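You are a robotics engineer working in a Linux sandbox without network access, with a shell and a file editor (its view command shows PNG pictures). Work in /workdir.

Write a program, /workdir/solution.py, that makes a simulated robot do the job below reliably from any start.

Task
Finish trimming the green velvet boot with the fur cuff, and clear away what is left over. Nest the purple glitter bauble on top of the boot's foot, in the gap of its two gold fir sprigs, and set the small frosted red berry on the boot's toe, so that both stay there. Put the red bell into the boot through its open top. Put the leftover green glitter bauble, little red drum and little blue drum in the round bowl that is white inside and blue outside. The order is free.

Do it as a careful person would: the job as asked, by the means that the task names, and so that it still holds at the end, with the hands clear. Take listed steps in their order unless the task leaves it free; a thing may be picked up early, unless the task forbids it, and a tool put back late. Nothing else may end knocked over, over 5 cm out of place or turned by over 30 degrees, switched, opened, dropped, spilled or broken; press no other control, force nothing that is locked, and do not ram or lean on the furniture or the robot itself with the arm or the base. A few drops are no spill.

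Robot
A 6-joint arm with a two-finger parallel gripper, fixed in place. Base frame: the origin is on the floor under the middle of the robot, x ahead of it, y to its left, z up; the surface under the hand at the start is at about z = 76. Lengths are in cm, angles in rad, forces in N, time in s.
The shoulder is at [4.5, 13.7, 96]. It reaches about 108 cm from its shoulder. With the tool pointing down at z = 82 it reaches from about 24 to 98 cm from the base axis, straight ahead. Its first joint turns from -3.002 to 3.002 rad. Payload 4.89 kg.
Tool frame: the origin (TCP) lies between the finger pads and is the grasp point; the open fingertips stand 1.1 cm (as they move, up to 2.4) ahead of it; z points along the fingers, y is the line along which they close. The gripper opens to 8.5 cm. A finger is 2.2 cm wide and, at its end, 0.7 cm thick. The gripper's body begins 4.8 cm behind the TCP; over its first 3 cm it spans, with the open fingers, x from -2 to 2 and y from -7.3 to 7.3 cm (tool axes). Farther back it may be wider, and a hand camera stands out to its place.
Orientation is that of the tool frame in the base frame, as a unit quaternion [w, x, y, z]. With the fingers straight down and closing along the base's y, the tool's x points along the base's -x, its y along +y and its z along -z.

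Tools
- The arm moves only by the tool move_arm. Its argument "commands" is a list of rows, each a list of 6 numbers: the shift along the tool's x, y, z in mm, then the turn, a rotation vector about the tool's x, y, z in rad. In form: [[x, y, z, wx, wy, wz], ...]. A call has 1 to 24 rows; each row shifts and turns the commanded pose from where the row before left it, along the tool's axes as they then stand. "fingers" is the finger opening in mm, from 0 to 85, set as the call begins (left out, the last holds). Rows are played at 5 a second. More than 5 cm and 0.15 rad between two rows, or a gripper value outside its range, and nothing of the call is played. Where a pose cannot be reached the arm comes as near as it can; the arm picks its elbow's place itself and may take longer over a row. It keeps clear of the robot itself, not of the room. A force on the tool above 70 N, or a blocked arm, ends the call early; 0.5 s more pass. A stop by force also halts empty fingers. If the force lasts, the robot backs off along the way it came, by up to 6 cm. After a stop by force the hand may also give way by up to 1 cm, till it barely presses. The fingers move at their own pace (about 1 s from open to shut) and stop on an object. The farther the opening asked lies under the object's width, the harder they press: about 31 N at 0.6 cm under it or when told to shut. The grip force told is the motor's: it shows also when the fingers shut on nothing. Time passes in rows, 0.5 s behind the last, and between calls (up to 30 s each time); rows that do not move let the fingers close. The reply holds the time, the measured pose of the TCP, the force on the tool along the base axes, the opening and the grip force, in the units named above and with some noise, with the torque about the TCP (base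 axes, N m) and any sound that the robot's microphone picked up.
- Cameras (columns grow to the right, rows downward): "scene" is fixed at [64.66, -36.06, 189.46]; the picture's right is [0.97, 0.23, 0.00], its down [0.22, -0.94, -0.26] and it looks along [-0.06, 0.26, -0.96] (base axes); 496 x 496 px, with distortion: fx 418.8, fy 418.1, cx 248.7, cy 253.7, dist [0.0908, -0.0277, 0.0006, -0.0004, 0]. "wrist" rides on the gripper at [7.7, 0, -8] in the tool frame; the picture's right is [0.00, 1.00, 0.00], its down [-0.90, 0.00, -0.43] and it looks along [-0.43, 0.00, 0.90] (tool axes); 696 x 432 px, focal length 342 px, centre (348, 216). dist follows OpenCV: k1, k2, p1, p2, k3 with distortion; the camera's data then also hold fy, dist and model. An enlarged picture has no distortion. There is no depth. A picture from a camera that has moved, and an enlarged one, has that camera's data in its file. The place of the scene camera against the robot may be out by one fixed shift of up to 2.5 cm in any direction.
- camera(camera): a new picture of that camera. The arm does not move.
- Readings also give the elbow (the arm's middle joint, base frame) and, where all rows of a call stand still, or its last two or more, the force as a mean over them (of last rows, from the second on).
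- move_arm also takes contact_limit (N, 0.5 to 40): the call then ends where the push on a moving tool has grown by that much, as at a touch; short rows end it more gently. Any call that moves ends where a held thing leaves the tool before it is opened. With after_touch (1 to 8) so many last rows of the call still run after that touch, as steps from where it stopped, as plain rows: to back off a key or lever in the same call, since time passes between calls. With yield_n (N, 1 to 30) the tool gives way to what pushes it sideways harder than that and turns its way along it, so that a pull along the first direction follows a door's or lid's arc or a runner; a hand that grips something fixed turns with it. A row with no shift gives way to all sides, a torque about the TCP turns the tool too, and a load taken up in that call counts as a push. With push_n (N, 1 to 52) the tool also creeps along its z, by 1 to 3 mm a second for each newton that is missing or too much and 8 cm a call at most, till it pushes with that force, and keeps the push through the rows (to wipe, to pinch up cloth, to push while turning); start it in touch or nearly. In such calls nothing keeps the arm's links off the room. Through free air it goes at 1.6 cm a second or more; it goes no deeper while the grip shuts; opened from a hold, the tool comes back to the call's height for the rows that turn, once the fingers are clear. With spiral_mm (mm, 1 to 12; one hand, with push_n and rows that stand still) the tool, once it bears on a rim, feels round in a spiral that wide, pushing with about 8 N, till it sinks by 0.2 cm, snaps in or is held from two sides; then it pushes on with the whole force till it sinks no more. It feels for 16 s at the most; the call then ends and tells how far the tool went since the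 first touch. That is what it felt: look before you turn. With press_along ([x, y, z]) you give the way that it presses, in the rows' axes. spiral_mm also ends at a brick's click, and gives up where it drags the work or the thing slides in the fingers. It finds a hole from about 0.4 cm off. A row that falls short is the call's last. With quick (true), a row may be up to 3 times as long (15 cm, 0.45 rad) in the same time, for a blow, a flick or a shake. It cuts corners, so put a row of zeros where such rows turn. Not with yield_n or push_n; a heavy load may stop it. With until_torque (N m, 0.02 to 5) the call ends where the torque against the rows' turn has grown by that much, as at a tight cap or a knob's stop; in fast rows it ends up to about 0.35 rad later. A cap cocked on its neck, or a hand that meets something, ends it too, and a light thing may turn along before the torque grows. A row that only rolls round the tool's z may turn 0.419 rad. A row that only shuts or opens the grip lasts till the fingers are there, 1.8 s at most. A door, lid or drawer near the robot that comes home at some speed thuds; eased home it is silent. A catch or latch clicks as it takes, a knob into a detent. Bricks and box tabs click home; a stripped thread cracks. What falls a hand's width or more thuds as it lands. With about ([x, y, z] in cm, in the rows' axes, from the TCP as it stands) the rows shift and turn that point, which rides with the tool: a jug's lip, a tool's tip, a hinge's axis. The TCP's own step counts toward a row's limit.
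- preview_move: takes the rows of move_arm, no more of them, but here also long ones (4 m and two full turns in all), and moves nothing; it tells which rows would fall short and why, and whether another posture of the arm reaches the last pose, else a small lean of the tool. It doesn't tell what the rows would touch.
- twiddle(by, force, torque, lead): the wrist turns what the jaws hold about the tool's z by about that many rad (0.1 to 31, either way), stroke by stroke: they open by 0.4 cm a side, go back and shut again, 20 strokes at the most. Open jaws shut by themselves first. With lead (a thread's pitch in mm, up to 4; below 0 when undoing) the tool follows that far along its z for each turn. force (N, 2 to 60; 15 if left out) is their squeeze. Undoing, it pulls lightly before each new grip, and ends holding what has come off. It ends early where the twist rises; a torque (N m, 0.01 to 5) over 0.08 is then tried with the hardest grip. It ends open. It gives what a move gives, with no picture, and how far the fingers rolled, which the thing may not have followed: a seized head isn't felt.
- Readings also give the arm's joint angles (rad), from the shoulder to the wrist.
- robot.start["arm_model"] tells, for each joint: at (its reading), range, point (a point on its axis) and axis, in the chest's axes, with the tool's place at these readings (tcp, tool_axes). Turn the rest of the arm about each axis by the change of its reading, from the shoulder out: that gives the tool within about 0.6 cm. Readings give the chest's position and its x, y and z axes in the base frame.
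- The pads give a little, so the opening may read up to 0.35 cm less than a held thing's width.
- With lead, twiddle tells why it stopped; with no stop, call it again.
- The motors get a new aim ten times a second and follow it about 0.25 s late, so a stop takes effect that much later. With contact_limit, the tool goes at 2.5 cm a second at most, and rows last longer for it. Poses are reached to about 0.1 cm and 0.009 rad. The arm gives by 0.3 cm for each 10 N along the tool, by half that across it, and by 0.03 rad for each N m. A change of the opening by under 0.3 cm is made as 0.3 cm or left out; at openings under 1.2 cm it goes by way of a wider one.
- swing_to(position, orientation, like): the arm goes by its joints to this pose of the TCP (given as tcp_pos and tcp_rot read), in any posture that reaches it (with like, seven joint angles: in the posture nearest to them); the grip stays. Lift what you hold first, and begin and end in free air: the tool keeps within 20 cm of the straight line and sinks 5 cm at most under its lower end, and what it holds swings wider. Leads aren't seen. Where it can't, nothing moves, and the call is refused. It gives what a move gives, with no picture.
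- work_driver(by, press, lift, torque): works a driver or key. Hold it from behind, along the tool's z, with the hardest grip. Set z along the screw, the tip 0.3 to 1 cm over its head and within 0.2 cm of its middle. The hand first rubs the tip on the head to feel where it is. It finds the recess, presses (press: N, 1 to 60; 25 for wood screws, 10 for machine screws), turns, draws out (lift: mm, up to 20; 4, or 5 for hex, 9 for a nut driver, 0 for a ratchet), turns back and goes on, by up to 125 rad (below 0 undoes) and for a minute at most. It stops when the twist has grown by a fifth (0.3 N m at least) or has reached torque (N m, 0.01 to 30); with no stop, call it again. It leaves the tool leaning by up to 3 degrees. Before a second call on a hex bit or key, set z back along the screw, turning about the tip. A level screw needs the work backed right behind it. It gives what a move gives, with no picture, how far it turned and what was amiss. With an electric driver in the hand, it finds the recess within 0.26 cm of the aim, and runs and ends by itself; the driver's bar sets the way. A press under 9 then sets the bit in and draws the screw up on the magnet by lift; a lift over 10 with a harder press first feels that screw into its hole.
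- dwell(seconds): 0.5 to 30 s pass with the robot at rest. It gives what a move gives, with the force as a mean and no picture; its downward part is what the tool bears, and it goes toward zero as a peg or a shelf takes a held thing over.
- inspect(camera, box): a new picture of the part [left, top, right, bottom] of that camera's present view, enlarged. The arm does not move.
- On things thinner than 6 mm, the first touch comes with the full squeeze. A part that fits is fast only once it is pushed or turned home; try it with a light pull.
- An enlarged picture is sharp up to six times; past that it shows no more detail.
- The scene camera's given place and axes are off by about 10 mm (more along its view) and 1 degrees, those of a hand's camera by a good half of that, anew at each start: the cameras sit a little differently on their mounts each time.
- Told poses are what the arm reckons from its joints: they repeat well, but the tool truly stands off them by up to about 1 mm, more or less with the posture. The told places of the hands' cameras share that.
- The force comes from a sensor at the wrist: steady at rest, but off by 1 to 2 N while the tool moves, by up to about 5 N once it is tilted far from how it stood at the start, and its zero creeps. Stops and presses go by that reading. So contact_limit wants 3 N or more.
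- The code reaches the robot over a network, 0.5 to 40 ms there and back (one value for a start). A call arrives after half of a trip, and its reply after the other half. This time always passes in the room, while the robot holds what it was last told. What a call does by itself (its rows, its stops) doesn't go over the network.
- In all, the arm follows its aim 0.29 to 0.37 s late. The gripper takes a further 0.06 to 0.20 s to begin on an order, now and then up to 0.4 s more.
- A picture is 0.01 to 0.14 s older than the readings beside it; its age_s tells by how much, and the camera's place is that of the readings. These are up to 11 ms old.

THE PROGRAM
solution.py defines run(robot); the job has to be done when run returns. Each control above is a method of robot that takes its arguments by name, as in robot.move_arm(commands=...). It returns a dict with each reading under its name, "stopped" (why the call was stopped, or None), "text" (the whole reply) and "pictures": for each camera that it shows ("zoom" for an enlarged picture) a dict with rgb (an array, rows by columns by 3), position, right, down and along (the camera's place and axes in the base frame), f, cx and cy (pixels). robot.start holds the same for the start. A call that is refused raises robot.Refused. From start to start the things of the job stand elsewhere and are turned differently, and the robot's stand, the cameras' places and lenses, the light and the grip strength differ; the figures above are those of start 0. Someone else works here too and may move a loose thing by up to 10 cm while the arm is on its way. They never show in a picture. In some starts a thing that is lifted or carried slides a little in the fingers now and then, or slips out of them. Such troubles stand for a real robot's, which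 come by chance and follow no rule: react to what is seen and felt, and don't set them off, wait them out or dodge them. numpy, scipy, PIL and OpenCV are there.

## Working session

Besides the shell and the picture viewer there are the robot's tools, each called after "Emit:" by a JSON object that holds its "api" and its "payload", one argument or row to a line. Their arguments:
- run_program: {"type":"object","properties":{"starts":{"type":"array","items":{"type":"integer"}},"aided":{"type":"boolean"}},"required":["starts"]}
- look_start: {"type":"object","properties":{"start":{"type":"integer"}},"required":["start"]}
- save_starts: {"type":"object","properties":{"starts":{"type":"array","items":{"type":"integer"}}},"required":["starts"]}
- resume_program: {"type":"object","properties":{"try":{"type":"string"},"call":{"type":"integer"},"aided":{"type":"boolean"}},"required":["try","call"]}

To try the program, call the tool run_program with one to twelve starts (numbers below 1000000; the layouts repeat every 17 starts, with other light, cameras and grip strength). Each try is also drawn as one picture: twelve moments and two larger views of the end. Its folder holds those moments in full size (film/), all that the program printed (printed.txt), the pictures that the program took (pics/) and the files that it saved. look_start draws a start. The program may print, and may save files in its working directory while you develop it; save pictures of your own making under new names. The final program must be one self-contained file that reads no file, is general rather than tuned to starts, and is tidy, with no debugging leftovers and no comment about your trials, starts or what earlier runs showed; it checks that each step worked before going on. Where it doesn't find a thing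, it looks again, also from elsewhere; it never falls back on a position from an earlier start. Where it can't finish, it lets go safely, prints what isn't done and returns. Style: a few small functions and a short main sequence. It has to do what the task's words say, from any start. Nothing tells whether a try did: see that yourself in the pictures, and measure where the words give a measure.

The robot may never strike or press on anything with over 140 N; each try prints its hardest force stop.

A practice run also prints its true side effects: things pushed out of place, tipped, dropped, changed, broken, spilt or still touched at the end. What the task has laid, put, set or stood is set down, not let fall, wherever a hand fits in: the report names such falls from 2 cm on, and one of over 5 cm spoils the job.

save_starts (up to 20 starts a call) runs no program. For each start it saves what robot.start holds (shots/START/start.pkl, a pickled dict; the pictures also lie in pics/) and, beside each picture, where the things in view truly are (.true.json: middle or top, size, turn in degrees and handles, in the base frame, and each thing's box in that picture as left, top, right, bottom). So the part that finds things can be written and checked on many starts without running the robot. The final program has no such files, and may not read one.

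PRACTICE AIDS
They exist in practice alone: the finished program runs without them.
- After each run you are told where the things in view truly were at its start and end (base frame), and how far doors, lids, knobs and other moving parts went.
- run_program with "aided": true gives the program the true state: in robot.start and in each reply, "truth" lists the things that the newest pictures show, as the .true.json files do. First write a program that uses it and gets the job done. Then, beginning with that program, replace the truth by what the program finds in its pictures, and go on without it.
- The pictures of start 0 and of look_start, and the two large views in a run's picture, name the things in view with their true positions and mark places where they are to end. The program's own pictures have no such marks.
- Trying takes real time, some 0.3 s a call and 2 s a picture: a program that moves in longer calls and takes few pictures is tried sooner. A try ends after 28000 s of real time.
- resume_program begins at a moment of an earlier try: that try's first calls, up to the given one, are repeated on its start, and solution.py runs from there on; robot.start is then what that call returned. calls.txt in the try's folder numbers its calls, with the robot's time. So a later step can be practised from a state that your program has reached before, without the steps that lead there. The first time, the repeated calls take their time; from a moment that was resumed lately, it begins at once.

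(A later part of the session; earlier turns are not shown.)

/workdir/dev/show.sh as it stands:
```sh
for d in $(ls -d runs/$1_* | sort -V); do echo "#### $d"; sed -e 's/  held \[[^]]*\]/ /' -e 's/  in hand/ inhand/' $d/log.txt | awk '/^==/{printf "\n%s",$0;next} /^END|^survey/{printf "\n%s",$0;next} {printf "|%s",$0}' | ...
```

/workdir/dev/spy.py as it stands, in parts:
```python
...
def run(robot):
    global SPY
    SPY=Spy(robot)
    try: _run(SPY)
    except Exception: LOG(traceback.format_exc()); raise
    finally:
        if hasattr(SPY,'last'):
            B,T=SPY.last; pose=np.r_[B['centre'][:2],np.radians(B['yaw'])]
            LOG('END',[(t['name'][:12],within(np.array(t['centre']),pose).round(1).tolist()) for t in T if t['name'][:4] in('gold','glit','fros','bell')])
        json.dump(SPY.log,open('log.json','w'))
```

Emit:
{"api": "run_program", "payload": {
  "starts": [1001,2002,3003,4004,5005,6006,7007,8008]
}}

```text
start 1001: the program crashed; ended at 263 s after 229 calls; force stops 0; side effects: none; picture: runs/016_start1001/film.png
truly, at the start (base frame, cm): glitter bauble middle [32.5, 0.5, 77.5], turned -41.0 degrees; gap between the sprigs top [70.8, 12.1, 82.0], turned 85.0 degrees; frosted craft berry middle [68.4, -11.1, 76.8], turned -34.0 degrees; boot toe top [71.7, 14.9, 82.0], turned 85.0 degrees; bell ornament middle [100.9, -14.4, 77.7], turned 133.0 degrees; velvet boot ornament middle [70.7, 8.0, 82.6], turned 85.0 degrees; drum ornament middle [79.5, 16.9, 77.3], turned 154.0 degrees; cereal bowl middle [39.7, -25.6, 78.7], turned 168.0 degrees; drum ornament middle [52.9, 8.1, 77.3], turned -141.0 degrees; glitter bauble middle [49.4, -6.3, 77.5], turned -68.0 degrees; gold fir sprig middle [67.3, 11.1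, 83.6], turned 85.0 degrees; gold fir sprig middle [75.4, 12.3, 83.4], turned 85.0 degrees
truly, at the end (base frame, cm): glitter bauble middle [70.3, 12.2, 83.5], turned -129.0 degrees; gap between the sprigs top [70.6, 12.0, 82.0], turned 86.0 degrees; frosted craft berry middle [71.6, 15.6, 82.8], turned 67.0 degrees; boot toe top [71.4, 14.8, 82.0], turned 86.0 degrees; bell ornament middle [71.9, 3.5, 78.1], turned 180.0 degrees; velvet boot ornament middle [70.5, 7.9, 82.6], turned 86.0 degrees; drum ornament middle [41.3, -25.2, 78.1], turned 117.0 degrees; cereal bowl middle [39.5, -25.4, 78.7], turned 168.0 degrees; drum ornament middle [38.3, -26.4, 78.1], turned 109.0 degrees; glitter bauble middle [38.2, -23.3, 78.5], turned 121.0 degrees; gold fir sprig middle [75.2, 12.2, 83.4], turned 86.0 degrees; gold fir sprig middle [67.1, 11.0, 83.6], turned 86.0 degrees; velvet offcut middle [76.1, 36.8, 76.1], its own corners [[74.6, 26.8, 76.1], [85.7, 36.6, 76.1], [77.6, 46.4, 76.1], [66.5, 36.6, 76.2]], 100% lying open; wooden star middle [76.5, -15.4, 76.5], turned -158.0 degrees; wooden star middle [72.2, -19.4, 76.5], turned -170.0 degrees; fill light switch middle [108.3, -3.1, 78.8], turned to 12.0 degrees (shut -12.0, open 12.0)
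truly, parts that move: glue gun switch turns from -12 (shut) to 12 (open) degrees: 12 at the start, 12 to 12 on the way, 12 at the end; glue gun trigger turns from 0 (shut) to 20 (open) degrees: -0 at the start, -0 to -0 on the way, -0 at the end; drums drawer slides from 0 (shut) to 115 (open) mm: 0 at the start, 0 to 0 on the way, 0 at the end; fill light switch turns from -12 (shut) to 12 (open) degrees: 12 at the start, 12 to 12 on the way, 12 at the end; baubles drawer slides from 0 (shut) to 115 (open) mm: 0 at the start, 0 to 0 on the way, 0 at the end; glue gun stand turns from 55 (shut) to 0 (open) degrees: -0 at the start, -0 to -0 on the way, -0 at the end
Done: the boot is trimmed and the leftovers are in the bowl.
Traceback (most recent call last):
  File "solution.py", line 987, in run
    B,T=SPY.last; pose=np.r_[B['centre'][:2],np.radians(B['yaw'])]
    ^^^
TypeError: cannot unpack non-iterable function object

start 2002: the program crashed; ended at 321 s after 236 calls; force stops 0; side effects: none; picture: runs/016_start2002/film.png
truly, at the start (base frame, cm): glitter bauble middle [15.6, -51.9, 77.5], turned 0.0 degrees; gap between the sprigs top [72.4, -72.6, 82.0], turned 71.0 degrees; frosted craft berry middle [51.2, -69.8, 76.8], turned -70.0 degrees; boot toe top [73.9, -70.0, 82.0], turned 71.0 degrees; bell ornament middle [35.8, -55.1, 77.7], turned 16.0 degrees; velvet boot ornament middle [71.3, -76.5, 82.6], turned 71.0 degrees; drum ornament middle [51.9, -31.5, 77.3], turned 27.0 degrees; cereal bowl middle [2.7, -54.4, 78.7], turned 41.0 degrees; drum ornament middle [59.9, -43.3, 77.3], turned -103.0 degrees; glitter bauble middle [42.1, -28.2, 77.5], turned 40.0 degrees
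truly, at the end (base frame, cm): glitter bauble middle [72.1, -72.1, 83.5], turned -139.0 degrees; gap between the sprigs top [72.4, -72.6, 82.0], turned 71.0 degrees; frosted craft berry middle [74.2, -69.2, 82.7], turned 101.0 degrees; boot toe top [73.9, -70.0, 82.0], turned 71.0 degrees; bell ornament middle [69.2, -79.4, 78.1], turned -47.0 degrees; velvet boot ornament middle [71.3, -76.5, 82.6], turned 71.0 degrees; drum ornament middle [2.8, -52.9, 78.1], turned -12.0 degrees; cereal bowl middle [2.5, -54.6, 78.7], turned 43.0 degrees; drum ornament middle [2.4, -56.5, 78.1], turned 178.0 degrees; glitter bauble middle [0.3, -54.6, 78.5], turned 4.0 degrees; gold fir sprig middle [68.8, -72.7, 83.6], turned 71.0 degrees; gold fir sprig middle [76.9, -73.4, 83.4], turned 71.0 degrees; fill light switch middle [74.4, -85.8, 78.8], turned to 12.0 degrees (shut -12.0, open 12.0); wooden star middle [43.2, -72.0, 76.5], turned 157.0 degrees; wooden star middle [37.4, -71.9, 76.5], turned 145.0 degrees; drums drawer middle [101.7, -50.6, 86.8], slid to 0.0 (shut 0.0, open 11.5)
truly, parts that move: glue gun trigger turns from 0 (shut) to 20 (open) degrees: -0 at the start, -0 to -0 on the way, -0 at the end; glue gun stand turns from 55 (shut) to 0 (open) degrees: -0 at the start, -0 to -0 on the way, -0 at the end; glue gun switch turns from -12 (shut) to 12 (open) degrees: 12 at the start, 12 to 12 on the way, 12 at the end; fill light switch turns from -12 (shut) to 12 (open) degrees: 12 at the start, 12 to 12 on the way, 12 at the end; drums drawer slides from 0 (shut) to 115 (open) mm: 0 at the start, 0 to 0 on the way, 0 at the end; baubles drawer slides from 0 (shut) to 115 (open) mm: 0 at the start, 0 to 0 on the way, 0 at the end
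Done: the boot is trimmed and the leftovers are in the bowl.
Traceback (most recent call last):
  File "solution.py", line 987, in run
    B,T=SPY.last; pose=np.r_[B['centre'][:2],np.radians(B['yaw'])]
    ^^^
TypeError: cannot unpack non-iterable function object

start 3003: the program crashed; ended at 272 s after 237 calls; force stops 0; side effects: none; picture: runs/016_start3003/film.png
truly, at the start (base frame, cm): glitter bauble middle [40.7, 1.1, 77.5], turned -64.0 degrees; gap between the sprigs top [89.6, 19.2, 82.0], turned -150.0 degrees; frosted craft berry middle [65.3, -9.4, 76.8], turned 130.0 degrees; boot toe top [86.8, 18.2, 82.0], turned -150.0 degrees; bell ornament middle [101.0, -12.8, 77.7], turned 175.0 degrees; velvet boot ornament middle [93.1, 21.4, 82.6], turned -150.0 degrees; drum ornament middle [72.1, 26.8, 77.3], turned 159.0 degrees; cereal bowl middle [35.0, -13.2, 78.7], turned 155.0 degrees; drum ornament middle [67.3, 23.7, 77.3], turned -20.0 degrees; glitter bauble middle [43.3, 37.1, 77.5], turned 46.0 degrees; hot glue stick middle [69.7, -20.7, 83.4], turned 11.0 degrees; lamp shade middle [72.0, -30.2, 139.5], turned to 0.0 degrees (shut 0.0, open 40.0); glue gun switch middle [65.6, -20.1, 78.2], turned to 12.0 degrees (shut -12.0, open 12.0); glue gun middle [70.8, -20.5, 80.0], turned 11.0 degrees; wooden star middle [72.2, -9.4, 76.5], turned -170.0 degrees; glue gun trigger middle [71.4, -20.4, 78.8], turned to -0.0 degrees (shut 0.0, open 20.0)
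truly, at the end (base frame, cm): glitter bauble middle [89.8, 18.8, 83.5], turned 6.0 degrees; gap between the sprigs top [89.6, 19.5, 82.0], turned -151.0 degrees; frosted craft berry middle [86.0, 18.5, 82.8], turned -161.0 degrees; boot toe top [86.8, 18.6, 82.0], turned -151.0 degrees; bell ornament middle [96.0, 22.2, 77.6], turned 92.0 degrees; velvet boot ornament middle [93.1, 21.6, 82.6], turned -151.0 degrees; gold fir sprig middle [92.4, 17.1, 83.6], turned -151.0 degrees; gold fir sprig middle [87.0, 23.2, 83.4], turned -151.0 degrees; wooden star middle [76.5, -5.4, 76.5], turned -158.0 degrees; drums drawer middle [102.7, 51.1, 86.8], slid to 0.0 (shut 0.0, open 11.5); wooden star middle [72.2, -9.4, 76.5], turned -170.0 degrees; velvet offcut middle [76.1, 46.8, 76.1], its own corners [[74.6, 36.8, 76.1], [85.7, 46.6, 76.1], [77.6, 56.4, 76.1], [66.5, 46.6, 76.2]], 100% lying open; baubles drawer middle [102.7, 51.1, 79.2], slid to 0.0 (shut 0.0, open 11.5)
truly, parts that move: lamp shade turns from 0 (shut) to 40 (open) degrees: 0 at the start, 0 to 0 on the way, 0 at the end; glue gun switch turns from -12 (shut) to 12 (open) degrees: 12 at the start, 12 to 12 on the way, 12 at the end; glue gun trigger turns from 0 (shut) to 20 (open) degrees: -0 at the start, -0 to -0 on the way, -0 at the end; glue gun stand turns from 55 (shut) to 0 (open) degrees: -0 at the start, -0 to -0 on the way, -0 at the end; fill light switch turns from -12 (shut) to 12 (open) degrees: 12 at the start, 12 to 12 on the way, 12 at the end; drums drawer slides from 0 (shut) to 115 (open) mm: 0 at the start, 0 to 0 on the way, 0 at the end; glue gun feed collar slides from 0 (shut) to 4 (open) mm: -0 at the start, -0 to -0 on the way, -0 at the end; baubles drawer slides from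 0 (shut) to 115 (open) mm: 0 at the start, 0 to 0 on the way, 0 at the end
Done: the boot is trimmed and the leftovers are in the bowl.
Traceback (most recent call last):
  File "solution.py", line 987, in run
    B,T=SPY.last; pose=np.r_[B['centre'][:2],np.radians(B['yaw'])]
    ^^^
TypeError: cannot unpack non-iterable function object

start 4004: the program crashed; ended at 286 s after 228 calls; force stops 0; side effects: none; picture: runs/016_start4004/film.png
truly, at the start (base frame, cm): glitter bauble middle [31.1, 9.6, 77.5], turned 68.0 degrees; gap between the sprigs top [88.5, -11.2, 82.0], turned -105.0 degrees; frosted craft berry middle [63.9, -3.8, 76.8], turned -150.0 degrees; boot toe top [87.2, -13.9, 82.0], turned -105.0 degrees; bell ornament middle [89.9, -38.5, 77.7], turned 125.0 degrees; velvet boot ornament middle [89.4, -7.2, 82.6], turned -105.0 degrees; drum ornament middle [60.1, 25.9, 77.3], turned 16.0 degrees; cereal bowl middle [41.2, -42.3, 78.7], turned 92.0 degrees; drum ornament middle [67.8, -9.7, 77.3], turned -178.0 degrees; glitter bauble middle [39.7, 13.0, 77.5], turned -3.0 degrees
truly, at the end (base frame, cm): glitter bauble middle [89.1, -11.6, 83.5], turned 47.0 degrees; gap between the sprigs top [88.7, -11.2, 82.0], turned -105.0 degrees; frosted craft berry middle [87.1, -14.8, 82.8], turned -115.0 degrees; boot toe top [87.3, -13.9, 82.0], turned -105.0 degrees; bell ornament middle [92.7, -3.1, 78.2], turned 172.0 degrees; velvet boot ornament middle [89.5, -7.2, 82.6], turned -105.0 degrees; drum ornament middle [43.1, -42.1, 78.1], turned -64.0 degrees; cereal bowl middle [41.2, -42.3, 78.7], turned 92.0 degrees; drum ornament middle [39.6, -43.3, 78.1], turned 109.0 degrees; glitter bauble middle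 [41.0, -40.6, 78.3], turned -69.0 degrees; gold fir sprig middle [92.3, -10.8, 83.6], turned -105.0 degrees; gold fir sprig middle [84.2, -10.6, 83.4], turned -105.0 degrees; wooden star middle [76.5, -20.4, 76.5], turned -158.0 degrees; glue gun stand middle [76.9, -34.3, 76.7], turned to -0.0 degrees (shut 55.0, open 0.0); hot glue stick middle [69.7, -35.7, 83.4], turned 11.0 degrees; glue gun middle [70.8, -35.5, 80.0], turned 11.0 degrees
truly, parts that move: glue gun trigger turns from 0 (shut) to 20 (open) degrees: -0 at the start, -0 to -0 on the way, -0 at the end; glue gun stand turns from 55 (shut) to 0 (open) degrees: -0 at the start, -0 to -0 on the way, -0 at the end; glue gun switch turns from -12 (shut) to 12 (open) degrees: 12 at the start, 12 to 12 on the way, 12 at the end; fill light switch turns from -12 (shut) to 12 (open) degrees: 12 at the start, 12 to 12 on the way, 12 at the end; glue gun feed collar slides from 0 (shut) to 4 (open) mm: -0 at the start, -0 to -0 on the way, -0 at the end
Done: the boot is trimmed and the leftovers are in the bowl.
Traceback (most recent call last):
  File "solution.py", line 987, in run
    B,T=SPY.last; pose=np.r_[B['centre'][:2],np.radians(B['yaw'])]
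    ^^^
TypeError: cannot unpack non-iterable function object

start 5005: the program crashed; ended at 277 s after 237 calls; force stops 0; side effects: none; picture: runs/016_start5005/film.png
truly, at the start (base frame, cm): glitter bauble middle [34.6, -35.6, 77.5], turned -35.0 degrees; gap between the sprigs top [56.6, -63.5, 82.0], turned -26.0 degrees; frosted craft berry middle [33.9, -51.4, 76.8], turned 69.0 degrees; boot toe top [59.0, -65.3, 82.0], turned -26.0 degrees; bell ornament middle [44.9, -85.8, 77.7], turned 100.0 degrees; velvet boot ornament middle [52.9, -61.8, 82.6], turned -26.0 degrees; drum ornament middle [48.6, -33.4, 77.3], turned -158.0 degrees; cereal bowl middle [17.7, -39.6, 78.7], turned -50.0 degrees; drum ornament middle [58.1, -48.8, 77.3], turned -147.0 degrees; glitter bauble middle [39.4, -19.9, 77.5], turned 40.0 degrees
truly, at the end (base frame, cm): glitter bauble middle [57.3, -63.0, 83.5], turned 133.0 degrees; gap between the sprigs top [56.6, -63.5, 82.0], turned -26.0 degrees; frosted craft berry middle [59.8, -65.5, 82.8], turned -13.0 degrees; boot toe top [59.0, -65.3, 82.0], turned -26.0 degrees; bell ornament middle [49.4, -57.6, 77.3], turned -113.0 degrees; velvet boot ornament middle [52.9, -61.8, 82.6], turned -26.0 degrees; drum ornament middle [17.9, -41.5, 78.1], turned 174.0 degrees; cereal bowl middle [17.7, -39.6, 78.7], turned -50.0 degrees; glitter bauble middle [15.8, -39.5, 78.3], turned -7.0 degrees; gold fir sprig middle [55.2, -67.8, 83.4], turned -26.0 degrees; gold fir sprig middle [57.0, -59.8, 83.6], turned -26.0 degrees; wooden star middle [39.7, -75.6, 76.5], turned 157.0 degrees; wooden star middle [33.9, -75.4, 76.5], turned 145.0 degrees; fill light switch middle [70.9, -89.3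, 78.8], turned to 12.0 degrees (shut -12.0, open 12.0); hot glue stick middle [24.1, -81.6, 83.4], turned -34.0 degrees; glue gun middle [25.0, -82.2, 80.0], turned -34.0 degrees
truly, parts that move: fill light switch turns from -12 (shut) to 12 (open) degrees: 12 at the start, 12 to 12 on the way, 12 at the end; glue gun feed collar slides from 0 (shut) to 4 (open) mm: -0 at the start, -0 to -0 on the way, -0 at the end; glue gun stand turns from 55 (shut) to 0 (open) degrees: -0 at the start, -0 to -0 on the way, -0 at the end; glue gun trigger turns from 0 (shut) to 20 (open) degrees: -0 at the start, -0 to -0 on the way, -0 at the end; drums drawer slides from 0 (shut) to 115 (open) mm: 0 at the start, 0 to 0 on the way, 0 at the end; baubles drawer slides from 0 (shut) to 115 (open) mm: 0 at the start, 0 to 0 on the way, 0 at the end; glue gun switch turns from -12 (shut) to 12 (open) degrees: 12 at the start, 12 to 12 on the way, 12 at the end
Done: the boot is trimmed and the leftovers are in the bowl.
Traceback (most recent call last):
  File "solution.py", line 987, in run
    B,T=SPY.last; pose=np.r_[B['centre'][:2],np.radians(B['yaw'])]
    ^^^
TypeError: cannot unpack non-iterable function object

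start 6006: the program crashed; ended at 278 s after 236 calls; force stops 0; side effects: none; picture: runs/016_start6006/film.png
truly, at the start (base frame, cm): glitter bauble middle [30.9, 11.4, 77.5], turned 5.0 degrees; gap between the sprigs top [82.1, 10.0, 82.0], turned -38.0 degrees; frosted craft berry middle [63.9, -2.4, 76.8], turned 131.0 degrees; boot toe top [84.0, 7.7, 82.0], turned -38.0 degrees; bell ornament middle [85.5, -36.5, 77.7], turned -9.0 degrees; velvet boot ornament middle [78.8, 12.4, 82.6], turned -38.0 degrees; drum ornament middle [58.9, 21.3, 77.3], turned 34.0 degrees; cereal bowl middle [32.5, -12.5, 78.7], turned -77.0 degrees; drum ornament middle [58.9, 13.2, 77.3], turned 103.0 degrees; glitter bauble middle [43.6, 19.2, 77.5], turned -27.0 degrees
truly, at the end (base frame, cm): glitter bauble middle [82.7, 10.2, 83.5], turned 121.0 degrees; gap between the sprigs top [82.1, 10.0, 82.0], turned -38.0 degrees; frosted craft berry middle [84.5, 6.9, 82.8], turned -48.0 degrees; boot toe top [84.0, 7.7, 82.0], turned -38.0 degrees; bell ornament middle [75.0, 17.5, 77.4], turned -109.0 degrees; velvet boot ornament middle [78.8, 12.4, 82.6], turned -38.0 degrees; drum ornament middle [34.2, -11.6, 78.1], turned -39.0 degrees; cereal bowl middle [32.7, -12.1, 78.7], turned -75.0 degrees; drum ornament middle [32.1, -13.8, 78.1], turned 139.0 degrees; glitter bauble middle [31.3, -10.1, 78.5], turned 131.0 degrees; gold fir sprig middle [83.2, 13.4, 83.6], turned -38.0 degrees; gold fir sprig middle [79.8, 6.1, 83.4], turned -38.0 degrees; velvet offcut middle [76.1, 36.8, 76.1], its own corners [[74.6, 26.7, 76.1], [85.7, 36.6, 76.1], [77.7, 46.4, 76.1], [66.5, 36.6, 76.2]], 100% lying open; fill light switch middle [108.3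, -3.1, 78.8], turned to 12.0 degrees (shut -12.0, open 12.0); drums drawer middle [102.7, 41.1, 86.8], slid to 0.0 (shut 0.0, open 11.5); wooden star middle [76.5, -15.4, 76.5], turned -158.0 degrees
truly, parts that move: drums drawer slides from 0 (shut) to 115 (open) mm: 0 at the start, 0 to 0 on the way, 0 at the end; fill light switch turns from -12 (shut) to 12 (open) degrees: 12 at the start, 12 to 12 on the way, 12 at the end; baubles drawer slides from 0 (shut) to 115 (open) mm: 0 at the start, 0 to 0 on the way, 0 at the end; glue gun stand turns from 55 (shut) to 0 (open) degrees: -0 at the start, -0 to -0 on the way, -0 at the end; glue gun feed collar slides from 0 (shut) to 4 (open) mm: -0 at the start, -0 to -0 on the way, -0 at the end; glue gun trigger turns from 0 (shut) to 20 (open) degrees: -0 at the start, -0 to -0 on the way, -0 at the end; glue gun switch turns from -12 (shut) to 12 (open) degrees: 12 at the start, 12 to 12 on the way, 12 at the end
Done: the boot is trimmed and the leftovers are in the bowl.
Traceback (most recent call last):
  File "solution.py", line 987, in run
    B,T=SPY.last; pose=np.r_[B['centre'][:2],np.radians(B['yaw'])]
    ^^^
TypeError: cannot unpack non-iterable function object

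start 7007: the program crashed; ended at 293 s after 258 calls; force stops 0; side effects: none; picture: runs/016_start7007/film.png
truly, at the start (base frame, cm): glitter bauble middle [44.6, 4.4, 77.5], turned -30.0 degrees; gap between the sprigs top [90.0, 9.3, 82.0], turned 75.0 degrees; frosted craft berry middle [74.5, -6.5, 76.8], turned -143.0 degrees; boot toe top [91.3, 12.0, 82.0], turned 75.0 degrees; bell ornament middle [100.1, -28.7, 77.7], turned -20.0 degrees; velvet boot ornament middle [89.1, 5.3, 82.6], turned 75.0 degrees; drum ornament middle [71.5, 8.3, 77.3], turned 74.0 degrees; cereal bowl middle [44.2, -43.8, 78.7], turned 1.0 degrees; drum ornament middle [55.8, 4.4, 77.3], turned -90.0 degrees; glitter bauble middle [44.4, -3.3, 77.5], turned 109.0 degrees; lamp shade middle [72.0, -45.2, 139.5], turned to 0.0 degrees (shut 0.0, open 40.0); hot glue stick middle [69.7, -35.7, 83.4], turned 11.0 degrees
truly, at the end (base frame, cm): glitter bauble middle [89.5, 9.7, 83.5], turned -126.0 degrees; gap between the sprigs top [90.0, 9.3, 82.0], turned 74.0 degrees; frosted craft berry middle [91.6, 12.9, 82.8], turned 85.0 degrees; boot toe top [91.3, 12.0, 82.0], turned 74.0 degrees; bell ornament middle [87.3, -1.4, 77.6], turned 58.0 degrees; velvet boot ornament middle [89.1, 5.3, 82.6], turned 74.0 degrees; drum ornament middle [44.1, -44.9, 78.1], turned 11.0 degrees; cereal bowl middle [44.5, -43.3, 78.7], turned -2.0 degrees; drum ornament middle [43.6, -41.8, 78.1], turned -178.0 degrees; glitter bauble middle [46.5, -42.6, 78.5], turned 7.0 degrees; gold fir sprig middle [94.5, 8.6, 83.4], turned 74.0 degrees; gold fir sprig middle [86.4, 9.0, 83.6], turned 74.0 degrees; fill light switch middle [108.3, -8.1, 78.8], turned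 to 12.0 degrees (shut -12.0, open 12.0); drums drawer middle [102.7, 36.1, 86.8], slid to 0.0 (shut 0.0, open 11.5); baubles drawer middle [102.7, 36.1, 79.2], slid to 0.0 (shut 0.0, open 11.5); velvet offcut middle [76.1, 31.8, 76.1], its own corners [[74.6, 21.8, 76.1], [85.7, 31.6, 76.1], [77.6, 41.4, 76.1], [66.5, 31.6, 76.2]], 100% lying open
truly, parts that move: lamp shade turns from 0 (shut) to 40 (open) degrees: 0 at the start, 0 to 0 on the way, 0 at the end; glue gun feed collar slides from 0 (shut) to 4 (open) mm: -0 at the start, -0 to -0 on the way, -0 at the end; glue gun switch turns from -12 (shut) to 12 (open) degrees: 12 at the start, 12 to 12 on the way, 12 at the end; glue gun trigger turns from 0 (shut) to 20 (open) degrees: -0 at the start, -0 to -0 on the way, -0 at the end; glue gun stand turns from 55 (shut) to 0 (open) degrees: -0 at the start, -0 to -0 on the way, -0 at the end; fill light switch turns from -12 (shut) to 12 (open) degrees: 12 at the start, 12 to 12 on the way, 12 at the end; drums drawer slides from 0 (shut) to 115 (open) mm: 0 at the start, 0 to 0 on the way, 0 at the end; baubles drawer slides from 0 (shut) to 115 (open) mm: 0 at the start, 0 to 0 on the way, 0 at the end
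Done: the boot is trimmed and the leftovers are in the bowl.
Traceback (most recent call last):
  File "solution.py", line 987, in run
    B,T=SPY.last; pose=np.r_[B['centre'][:2],np.radians(B['yaw'])]
    ^^^
TypeError: cannot unpack non-iterable function object

start 8008: the program crashed; ended at 267 s after 238 calls; force stops 0; side effects: none; picture: runs/016_start8008/film.png
truly, at the start (base frame, cm): glitter bauble middle [50.5, -2.3, 77.5], turned 92.0 degrees; gap between the sprigs top [80.0, -36.0, 82.0], turned 167.0 degrees; frosted craft berry middle [41.7, -45.3, 76.8], turned -56.0 degrees; boot toe top [77.2, -34.8, 82.0], turned 167.0 degrees; bell ornament middle [67.1, -75.7, 77.7], turned -145.0 degrees; velvet boot ornament middle [84.0, -36.7, 82.6], turned 167.0 degrees; drum ornament middle [74.5, -15.5, 77.3], turned -54.0 degrees; cereal bowl middle [27.6, -34.9, 78.7], turned -136.0 degrees; drum ornament middle [68.2, -12.0, 77.3], turned 167.0 degrees; glitter bauble middle [46.1, -13.9, 77.5], turned -179.0 degrees
truly, at the end (base frame, cm): glitter bauble middle [79.5, -36.6, 83.5], turned -40.0 degrees; gap between the sprigs top [80.0, -36.0, 82.0], turned 167.0 degrees; frosted craft berry middle [76.4, -34.7, 82.8], turned -173.0 degrees; boot toe top [77.2, -34.8, 82.0], turned 167.0 degrees; bell ornament middle [87.6, -39.0, 77.3], turned 7.0 degrees; velvet boot ornament middle [84.0, -36.7, 82.6], turned 167.0 degrees; drum ornament middle [25.9, -35.9, 78.1], turned -139.0 degrees; cereal bowl middle [27.5, -34.9, 78.7], turned -136.0 degrees; drum ornament middle [28.6, -33.5, 78.1], turned 119.0 degrees; glitter bauble middle [29.3, -35.7, 78.5], turned 141.0 degrees; gold fir sprig middle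 [80.5, -39.6, 83.6], turned 167.0 degrees; gold fir sprig middle [80.4, -31.5, 83.4], turned 167.0 degrees; wooden star middle [64.5, -50.8, 76.5], turned 157.0 degrees; wooden star middle [58.6, -50.6, 76.5], turned 145.0 degrees; fill light switch middle [95.6, -64.6, 78.8], turned to 12.0 degrees (shut -12.0, open 12.0); glue gun middle [49.7, -57.4, 80.0], turned -34.0 degrees
truly, parts that move: glue gun trigger turns from 0 (shut) to 20 (open) degrees: -0 at the start, -0 to -0 on the way, -0 at the end; glue gun switch turns from -12 (shut) to 12 (open) degrees: 12 at the start, 12 to 12 on the way, 12 at the end; fill light switch turns from -12 (shut) to 12 (open) degrees: 12 at the start, 12 to 12 on the way, 12 at the end; glue gun stand turns from 55 (shut) to 0 (open) degrees: -0 at the start, -0 to -0 on the way, -0 at the end; drums drawer slides from 0 (shut) to 115 (open) mm: 0 at the start, 0 to 0 on the way, 0 at the end
Done: the boot is trimmed and the leftovers are in the bowl.
Traceback (most recent call last):
  File "solution.py", line 987, in run
    B,T=SPY.last; pose=np.r_[B['centre'][:2],np.radians(B['yaw'])]
    ^^^
TypeError: cannot unpack non-iterable function object
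```

```bash
cd /workdir && sed -i "s/if hasattr(SPY,'last'):/if 'last' in vars(SPY):/" dev/spy.py && sh dev/show.sh 016 200 | grep -v '^$' | sed -e 's/lean 0.0 //g' | cut -c1-200; grep -h PRINT runs/01[3-6]_*/log.txt | sort | uniq -c
```

```text
#### runs/016_start1001
survey [] [-0.13 0.28 -0.14] [-0.16 0.48 -0.11]
== bell 23 25.0| w 3.8 3.8 27.0 lean 0.24 gap 9.0| set 41 gap 0.35 z 88.9 height -1.05
== red drum 54 65.3| w 2.16 2.16 26.7 lean 0.24 gap 1.27| set 74 gap 0.78 z 79.7 height 0.09
== blue drum 85 99.0| w 2.16 2.16 27.2 gap 4.49| set 105 gap 0.77 z 79.6 height 0.05
== green bauble 116 134.3| w 2.95 2.95 27.1 gap 9.0| set 137 lean 0.08 gap 0.08 z 80.2 height -0.12
== berry 148 172.1| w 1.64 1.64 26.2 gap 1.54| set 167 gap 1.44 z 84.6 height 0.09| done berry True [ 7.45 -0.36] 177
== purple bauble 177 205.6| w 3.01 3.01 26.9 lean 0.16 gap 9.0| inhand [-0.03 -0. 1.71] None| set 196 lean 0.32 gap 0.66 z 85.1 height -0.01| done purple bauble True [4.66 0.28] 206| done berry True [
#### runs/016_start2002
survey [] [-0.2 -0.18 0.75] [0.74 0.02 0.62]
== bell 24 30.0| w 3.81 3.81 20.3 lean 0.01 gap 9.0| set 43 lean 0.64 gap 0.34 z 90.6 height -1.06
== red drum 57 78.5| w 2.16 2.16 20.4 gap 5.45| set 77 gap 0.76 z 79.6 height 0.04
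== blue drum 88 118.2| w 2.16 2.16 20.6 lean 0.01 gap 9.0| set 108 gap 0.76 z 79.6 height 0.0
== green bauble 119 156.8| w 2.97 2.97 21.0 lean 0.01 gap 9.0| set 139 lean 0.08 gap 0.08 z 80.2 height 0.26
== berry 150 193.7| w 1.65 1.65 20.1 gap 8.97| set 170 lean 0.32 gap 1.89 z 84.7 height -0.19| done berry True [ 7.49 -0.56] 182
== purple bauble 182 254.2| w 3.0 3.0 20.4 lean 0.01 gap 4.2| inhand [0.02 0. 1.78] None| set 203 lean 0.32 gap 0.66 z 85.2 height -0.13| done purple bauble True [4.64 0.45] 213| done berry True [ 7.4
#### runs/016_start3003
survey [] [ 0.55 0.26 -0.98] [-0.04 -0.78 0.69]
== bell 23 24.9| w 3.85 3.85 25.0 lean 0.24 gap 9.0| set 45 lean 0.32 gap 0.36 z 89.8 height -1.05
== red drum 58 68.5| w 2.16 2.16 24.5 lean 0.01 gap 2.36| set 78 gap 0.76 z 79.6 height 0.03
== blue drum 89 102.0| w 2.2 2.2 25.2 lean 0.01 gap 9.0| set 109 gap 0.66 z 79.6 height 0.07
== green bauble 120 137.3| w 2.95 2.95 24.5 gap 9.0| set 140 lean 0.08 gap 0.09 z 80.2 height 0.67
== berry 151 177.6| w 1.58 1.58 25.0 gap 3.48| set 175 gap 1.41 z 84.6 height -0.25| done berry True [ 7.48 -0.58] 185
== purple bauble 185 214.6| w 2.95 2.95 24.5 lean 0.01 gap 3.85| inhand [0.14 0. 0.59] None| set 204 gap 0.3 z 84.5 height -0.05| done purple bauble True [4.58 0.68] 214| done berry True [ 7.
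#### runs/016_start4004
survey [] [ 0.13 -0.78 1.23] [-0.08 -0.22 0.88]
== bell 23 27.4| w 3.84 3.84 22.6 lean 0.16 gap 3.12| set 41 gap 0.38 z 89.0 height -1.0
== red drum 54 72.1| w 2.17 2.17 23.0 gap 9.0| set 75 gap 0.79 z 79.6 height -0.03
== blue drum 86 108.8| w 2.2 2.2 23.1 gap 4.22| set 106 gap 0.79 z 79.6 height -0.01
== green bauble 117 144.6| w 2.96 2.96 22.6 lean 0.01 gap 5.72| set 137 gap 0.03 z 80.2 height 2.0
== berry 147 184.2| w 1.63 1.63 22.6 gap 9.0| set 166 gap 1.41 z 84.6 height 0.0| done berry True [ 7.58 -0.38] 176
== purple bauble 176 224.0| w 3.0 3.0 22.7 lean 0.16 gap 9.0| inhand [0.08 0. 1.72] None| set 195 lean 0.08 gap 0.52 z 85.2 height -0.0| done purple bauble True [4.75 0.53] 205| done berry True [ 7.59
#### runs/016_start5005
survey [] [ 0.56 0.39 -1.23] [ 0.08 0.08 -0.37]
== bell 23 25.3| w 3.81 3.81 42.6 lean 0.16 gap 2.88| set 41 gap 0.39 z 89.0 height -1.02
== red drum 54 65.1| w 2.21 2.21 42.8 gap 8.03| set 74 gap 0.74 z 79.6 height -0.01
== blue drum 85 97.9| w 2.21 2.21 43.0 lean 0.01 gap 2.41| set 105 gap 0.67 z 79.6 height 0.03
== green bauble 116 132.0| w 2.96 2.96 42.7 gap 9.0| set 136 gap 0.05 z 80.2 height 0.26
== berry 147 166.2| w 1.63 1.63 41.9 lean 0.01 gap 4.2| recheck boot 167| recheck boot 173| set 173 gap 1.47 z 84.6 height 0.0| done berry True [ 7.5 -0.29] 183
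== purple bauble 183 210.5| w 2.96 2.96 42.6 lean 0.01 gap 5.2| inhand [0.13 0. 1.49] None| set 204 lean 0.16 gap 0.43 z 85.0 height 0.19| done purple bauble True [4.81 0.74] 214| done berry True [ 7.
#### runs/016_start6006
survey [] [-0.29 0.31 0.22] [-0.31 -0.01 -0.02]
== bell 26 28.4| w 3.8 3.8 28.7 lean 0.01 gap 2.12| set 48 gap 0.4 z 89.1 height -1.13
== red drum 61 72.5| w 2.16 2.16 29.0 gap 1.22| set 81 gap 0.76 z 79.6 height -0.03
== blue drum 92 106.2| w 2.16 2.16 29.1 gap 4.38| set 112 gap 0.6 z 79.6 height 0.06
== green bauble 123 143.1| w 2.96 2.96 28.9 gap 8.63| set 143 lean 0.08 gap 0.09 z 80.2 height 0.14
== berry 154 180.2| w 1.64 1.64 28.9 gap 9.0| set 174 gap 1.41 z 84.6 height 0.06| done berry True [ 7.55 -0.66] 184
== purple bauble 184 223.2| w 3.0 3.0 28.6 lean 0.08 gap 9.0| inhand [0.02 0. 1.76] None| set 203 lean 0.08 gap 0.55 z 85.3 height -0.0| done purple bauble True [4.77 0.59] 213| done berry True [ 7.66
#### runs/016_start7007
survey [] [ 0.03 0.1 -0.68] [0.05 0.23 0.15]
== bell 29 30.9| w 3.81 3.71 30.9 lean 0.31 gap 9.0| set 47 gap 0.68 z 90.7 height -0.95
== red drum 60 76.5| w 2.16 2.16 34.7 lean 0.01 gap 6.76| set 86 gap 0.78 z 79.6 height 0.0
== blue drum 97 111.1| w 2.16 2.16 34.5 gap 6.67| set 121 gap 0.78 z 79.6 height 0.04
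== green bauble 132 148.3| w 2.96 2.96 34.6 gap 2.02| set 156 gap 0.05 z 80.2 height -0.18
== berry 167 186.3| w 1.63 1.63 34.9 lean 0.01 gap 2.73| set 190 gap 1.47 z 84.6 height -0.1| done berry True [ 7.67 -0.56] 200
== purple bauble 200 230.1| w 2.96 2.96 35.0 gap 9.0| inhand [-0.02 0. 1.4 ] None| set 223 lean 0.16 gap 0.44 z 84.9 height 0.05| done purple bauble True [4.74 0.63] 233| done berry True [ 7.
#### runs/016_start8008
survey [] [-0.07 -0.62 -0.9 ] [-0.05 -0.12 -0.4 ]
== bell 26 27.7| w 3.65 3.65 44.6 lean 0.24 gap 5.36| set 48 lean 0.08 gap 0.53 z 89.3 height -1.02
== red drum 61 69.1| w 2.93 2.93 44.8 lean 0.01 gap 1.37| set 81 gap 0.55 z 79.6 height 0.03
== blue drum 92 102.7| w 2.15 2.15 44.7 lean 0.01 gap 9.0| set 112 gap 0.78 z 79.6 height 0.04
== green bauble 123 138.1| w 2.96 2.96 44.8 gap 5.93| set 143 gap -0.01 z 80.2 height 2.04
== berry 153 170.1| w 1.65 1.65 45.3 gap 2.8| set 175 gap 1.7 z 84.6 height 0.0| done berry True [ 7.5 -0.42] 185
== purple bauble 185 206.0| w 2.96 2.96 44.9 lean 0.01 gap 9.0| inhand [-0.08 0. 1.78] None| set 205 lean 0.32 gap 0.74 z 85.2 height -0.03| done purple bauble True [4.67 0.65] 215| done berry True [ 
     30 PRINT Done: the boot is trimmed and the leftovers are in the bowl.
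      1 PRINT purple bauble: the boot is nowhere to be seen
```

View /workdir/runs/016_start2002/film.png

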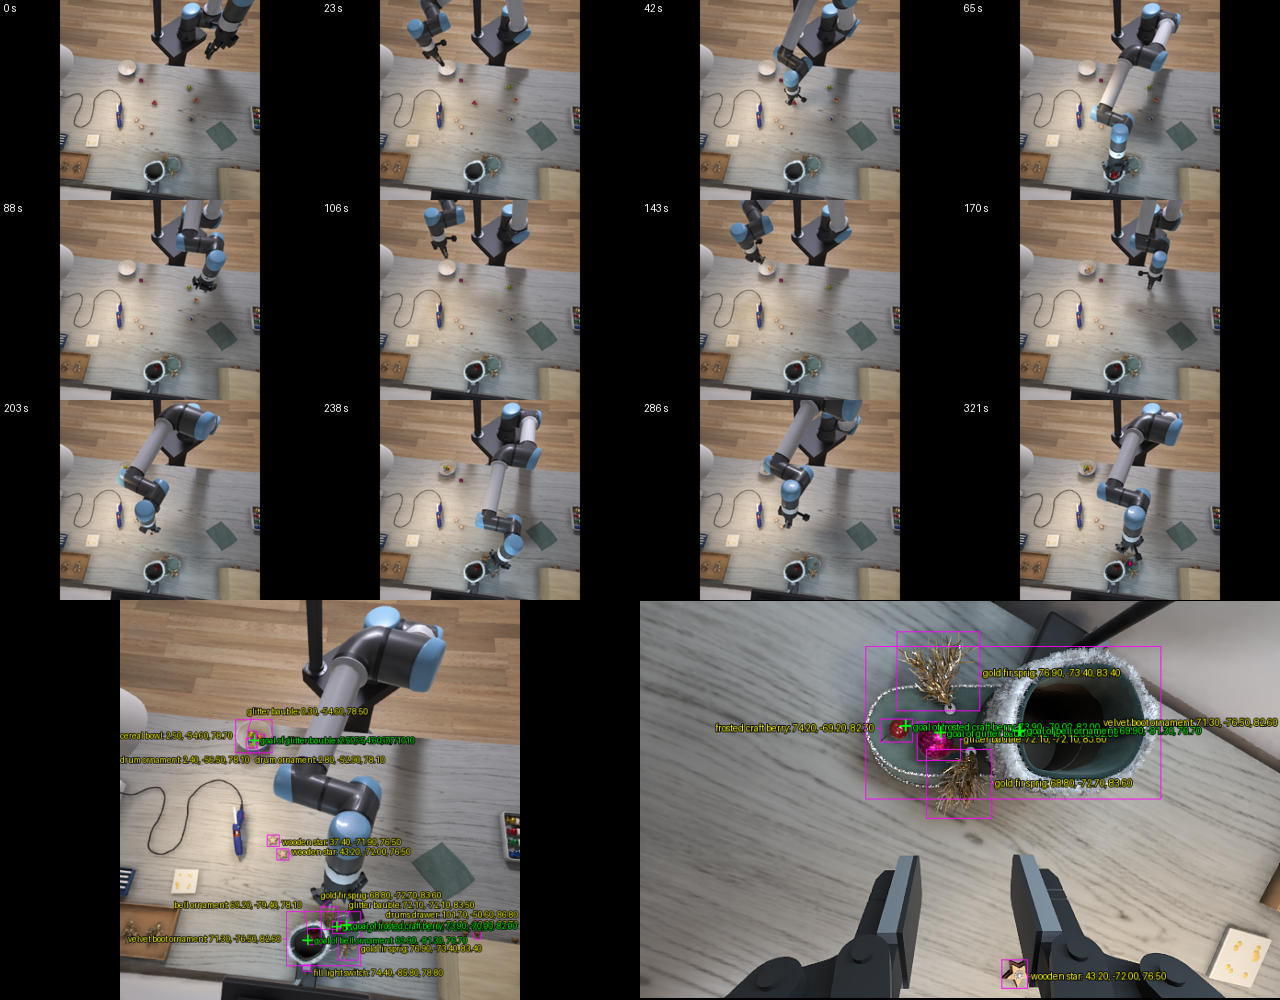

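```bash
cd /workdir && grep -l "nowhere" runs/01[3-6]_*/log.txt; cat dev/mont.py; ls runs/016_start4004/pics | sed -n 40,75p | tr '\n' ' '; sed -n 128,148p runs/016_start4004/calls.txt | cut -c1-220
```

```text
runs/013_start6/log.txt
import sys
from PIL import Image
def mont(files,out,cols=2,scale=1.0):
    ims=[Image.open(f).convert('RGB') if isinstance(f,str) else Image.fromarray(f) for f in files]
    ims=[i.resize((int(i.width*scale),int(i.height*scale)),Image.LANCZOS) if scale!=1 else i for i in ims]
    w=max(i.width for i in ims);h=max(i.height for i in ims)
    M=Image.new('RGB',(w*cols,h*((len(ims)+cols-1)//cols)))
    for k,i in enumerate(ims): M.paste(i,((k%cols)*w,(k//cols)*h))
    M.save(out)
if __name__=='__main__':
    mont(sys.argv[4:],sys.argv[1],int(sys.argv[2]),float(sys.argv[3]))
033_zoom.png 038_wrist.json 038_wrist.png 045_wrist.json 045_wrist.png 049_wrist.json 049_wrist.png 060_wrist.json 060_wrist.png 063_wrist.json 063_wrist.png 064_zoom.json 064_zoom.png 068_wrist.json 068_wrist.png 069_zoom.json 069_zoom.png 070_zoom.json 070_zoom.png 075_wrist.json 075_wrist.png 084_wrist.json 084_wrist.png 085_wrist.json 085_wrist.png 086_zoom.json 086_zoom.png 089_wrist.json 089_wrist.png 100_wrist.json 100_wrist.png 101_wrist.json 101_wrist.png 102_zoom.json 102_zoom.png 106_wrist.json 128 165.1 s move_arm
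129 166.9 s move_arm
130 167.0 s preview_move
131 172.5 s move_arm
132 172.5 s camera
133 172.7 s camera
134 172.7 s inspect
135 173.6 s preview_move
136 175.1 s move_arm
137 175.1 s camera
138 176.6 s move_arm
139 178.2 s move_arm
140 179.7 s move_arm
141 181.4 s move_arm
142 182.9 s move_arm
143 182.9 s preview_move
144 184.2 s move_arm
145 184.2 s camera
146 184.4 s camera
147 184.4 s inspect
148 184.5 s preview_move
```

```bash
cd /workdir && cat runs/013_start6/log.txt | tail -22 | cut -c1-220; for r in 4004 8008; do ls runs/016_start$r/pics | grep png | tr '\n' ' '; echo; done
```

```text
  held [0.  0.  1.6] w 2.2 2.2 25.0 lean 0.01 gap 9.0
  set 116 lean 0.0 gap 9.0 z 79.7 height -0.11
== green bauble 126 147.2
  find green bauble [50.4  26.93 77.5 ] err 0.33 0 calls 126 134
  held [0.  0.  1.6] w 2.95 2.95 24.5 lean 0.0 gap 9.0
  set 148 lean 0.0 gap 9.0 z 80.2 height 0.22
== berry 158 186.3
  find berry [ 66.99 -11.32  76.8 ] err 0.41 0 calls 158 167
  held [0.   0.   1.85] w 1.66 1.66 24.9 lean 0.01 gap 5.48
  recheck boot [] 181
  set 181 lean 0.0 gap 1.41 z 84.6 height 0.03
  done berry True [ 7.58 -0.41] 191
== purple bauble 191 227.0
  held [0.  0.  1.7] w 2.95 2.95 24.9 lean 0.0 gap 9.0
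  in hand [-0.15 -0.    1.8 ] [ 0.   -0.04  1.8 ]
  recheck boot [] 210
  set 210 lean 0.32 gap 0.56 z 85.2 height -0.01
PRINT purple bauble: the boot is nowhere to be seen
  done berry True [ 7.57 -0.42] 313
  done purple bauble True [4.36 0.11] 317
PRINT Done: the boot is trimmed and the leftovers are in the bowl.
END [('glitter baub', [4.0, 0.2, 83.5]), ('frosted craf', [7.9, -0.4, 82.8]), ('bell ornamen', [-5.2, -1.7, 78.2]), ('gold fir spr', [2.8, 3.6, 83.6]), ('gold fir spr', [4.7, -4.4, 83.4])]
000_scene.png 000_wrist.png 001_zoom.png 002_zoom.png 003_zoom.png 004_zoom.png 005_zoom.png 006_zoom.png 007_zoom.png 008_zoom.png 009_zoom.png 012_wrist.png 014_wrist.png 017_wrist.png 019_wrist.png 023_wrist.png 027_wrist.png 031_wrist.png 032_zoom.png 033_zoom.png 038_wrist.png 045_wrist.png 049_wrist.png 060_wrist.png 063_wrist.png 064_zoom.png 068_wrist.png 069_zoom.png 070_zoom.png 075_wrist.png 084_wrist.png 085_wrist.png 086_zoom.png 089_wrist.png 100_wrist.png 101_wrist.png 102_zoom.png 106_wrist.png 107_zoom.png 108_zoom.png 113_wrist.png 120_wrist.png 121_wrist.png 122_zoom.png 125_wrist.png 135_wrist.png 136_wrist.png 137_zoom.png 141_wrist.png 142_zoom.png 143_zoom.png 148_wrist.png 155_wrist.png 156_wrist.png 157_zoom.png 160_wrist.png 169_wrist.png 170_wrist.png 171_zoom.png 174_wrist.png 175_zoom.png 176_zoom.png 177_zoom.png 182_wrist.png 188_wrist.png 192_wrist.png 202_wrist.png 203_zoom.png 206_wrist.png 207_zoom.png 208_zoom.png 213_wrist.png 219_wrist.png 220_wrist.png 224_wrist.png 234_wrist.png 235_zoom.png 238_wrist.png 239_wrist.png 240_zoom.png 243_wrist.png 244_wrist.png 245_zoom.png 248_wrist.png 249_wrist.png 250_zoom.png 254_wrist.png 255_zoom.png 258_wrist.png 259_zoom.png 
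000_scene.png 000_wrist.png 001_zoom.png 002_zoom.png 003_zoom.png 004_zoom.png 005_zoom.png 006_zoom.png 007_zoom.png 008_zoom.png 009_zoom.png 012_wrist.png 014_wrist.png 017_wrist.png 019_wrist.png 023_wrist.png 026_wrist.png 030_wrist.png 033_wrist.png 034_zoom.png 038_wrist.png 039_zoom.png 040_zoom.png 045_wrist.png 052_wrist.png 056_wrist.png 067_wrist.png 070_wrist.png 071_zoom.png 074_wrist.png 075_zoom.png 076_zoom.png 082_wrist.png 089_wrist.png 090_wrist.png 091_zoom.png 095_wrist.png 106_wrist.png 107_wrist.png 108_zoom.png 111_wrist.png 112_zoom.png 113_zoom.png 118_wrist.png 126_wrist.png 127_wrist.png 128_zoom.png 131_wrist.png 142_wrist.png 143_wrist.png 144_zoom.png 147_wrist.png 148_zoom.png 149_zoom.png 154_wrist.png 161_wrist.png 162_wrist.png 163_zoom.png 167_wrist.png 176_wrist.png 177_wrist.png 178_zoom.png 181_wrist.png 182_zoom.png 185_wrist.png 186_zoom.png 187_zoom.png 192_wrist.png 198_wrist.png 202_wrist.png 212_wrist.png 213_zoom.png 216_wrist.png 217_zoom.png 218_zoom.png 224_wrist.png 231_wrist.png 232_wrist.png 236_wrist.png 245_wrist.png 247_zoom.png 250_wrist.png 251_wrist.png 252_zoom.png 255_wrist.png 256_wrist.png 257_zoom.png 260_wrist.png 261_wrist.png 262_zoom.png 265_wrist.png 266_zoom.png 269_wrist.png 270_zoom.png 
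```

```bash
cd /workdir && a=runs/016_start4004/pics; b=runs/016_start8008/pics; python3 dev/mont.py /tmp/m.png 3 0.62 $a/157_zoom.png $a/160_wrist.png $a/171_zoom.png $b/163_zoom.png $b/167_wrist.png $b/178_zoom.png
```

```text
(no output)
```

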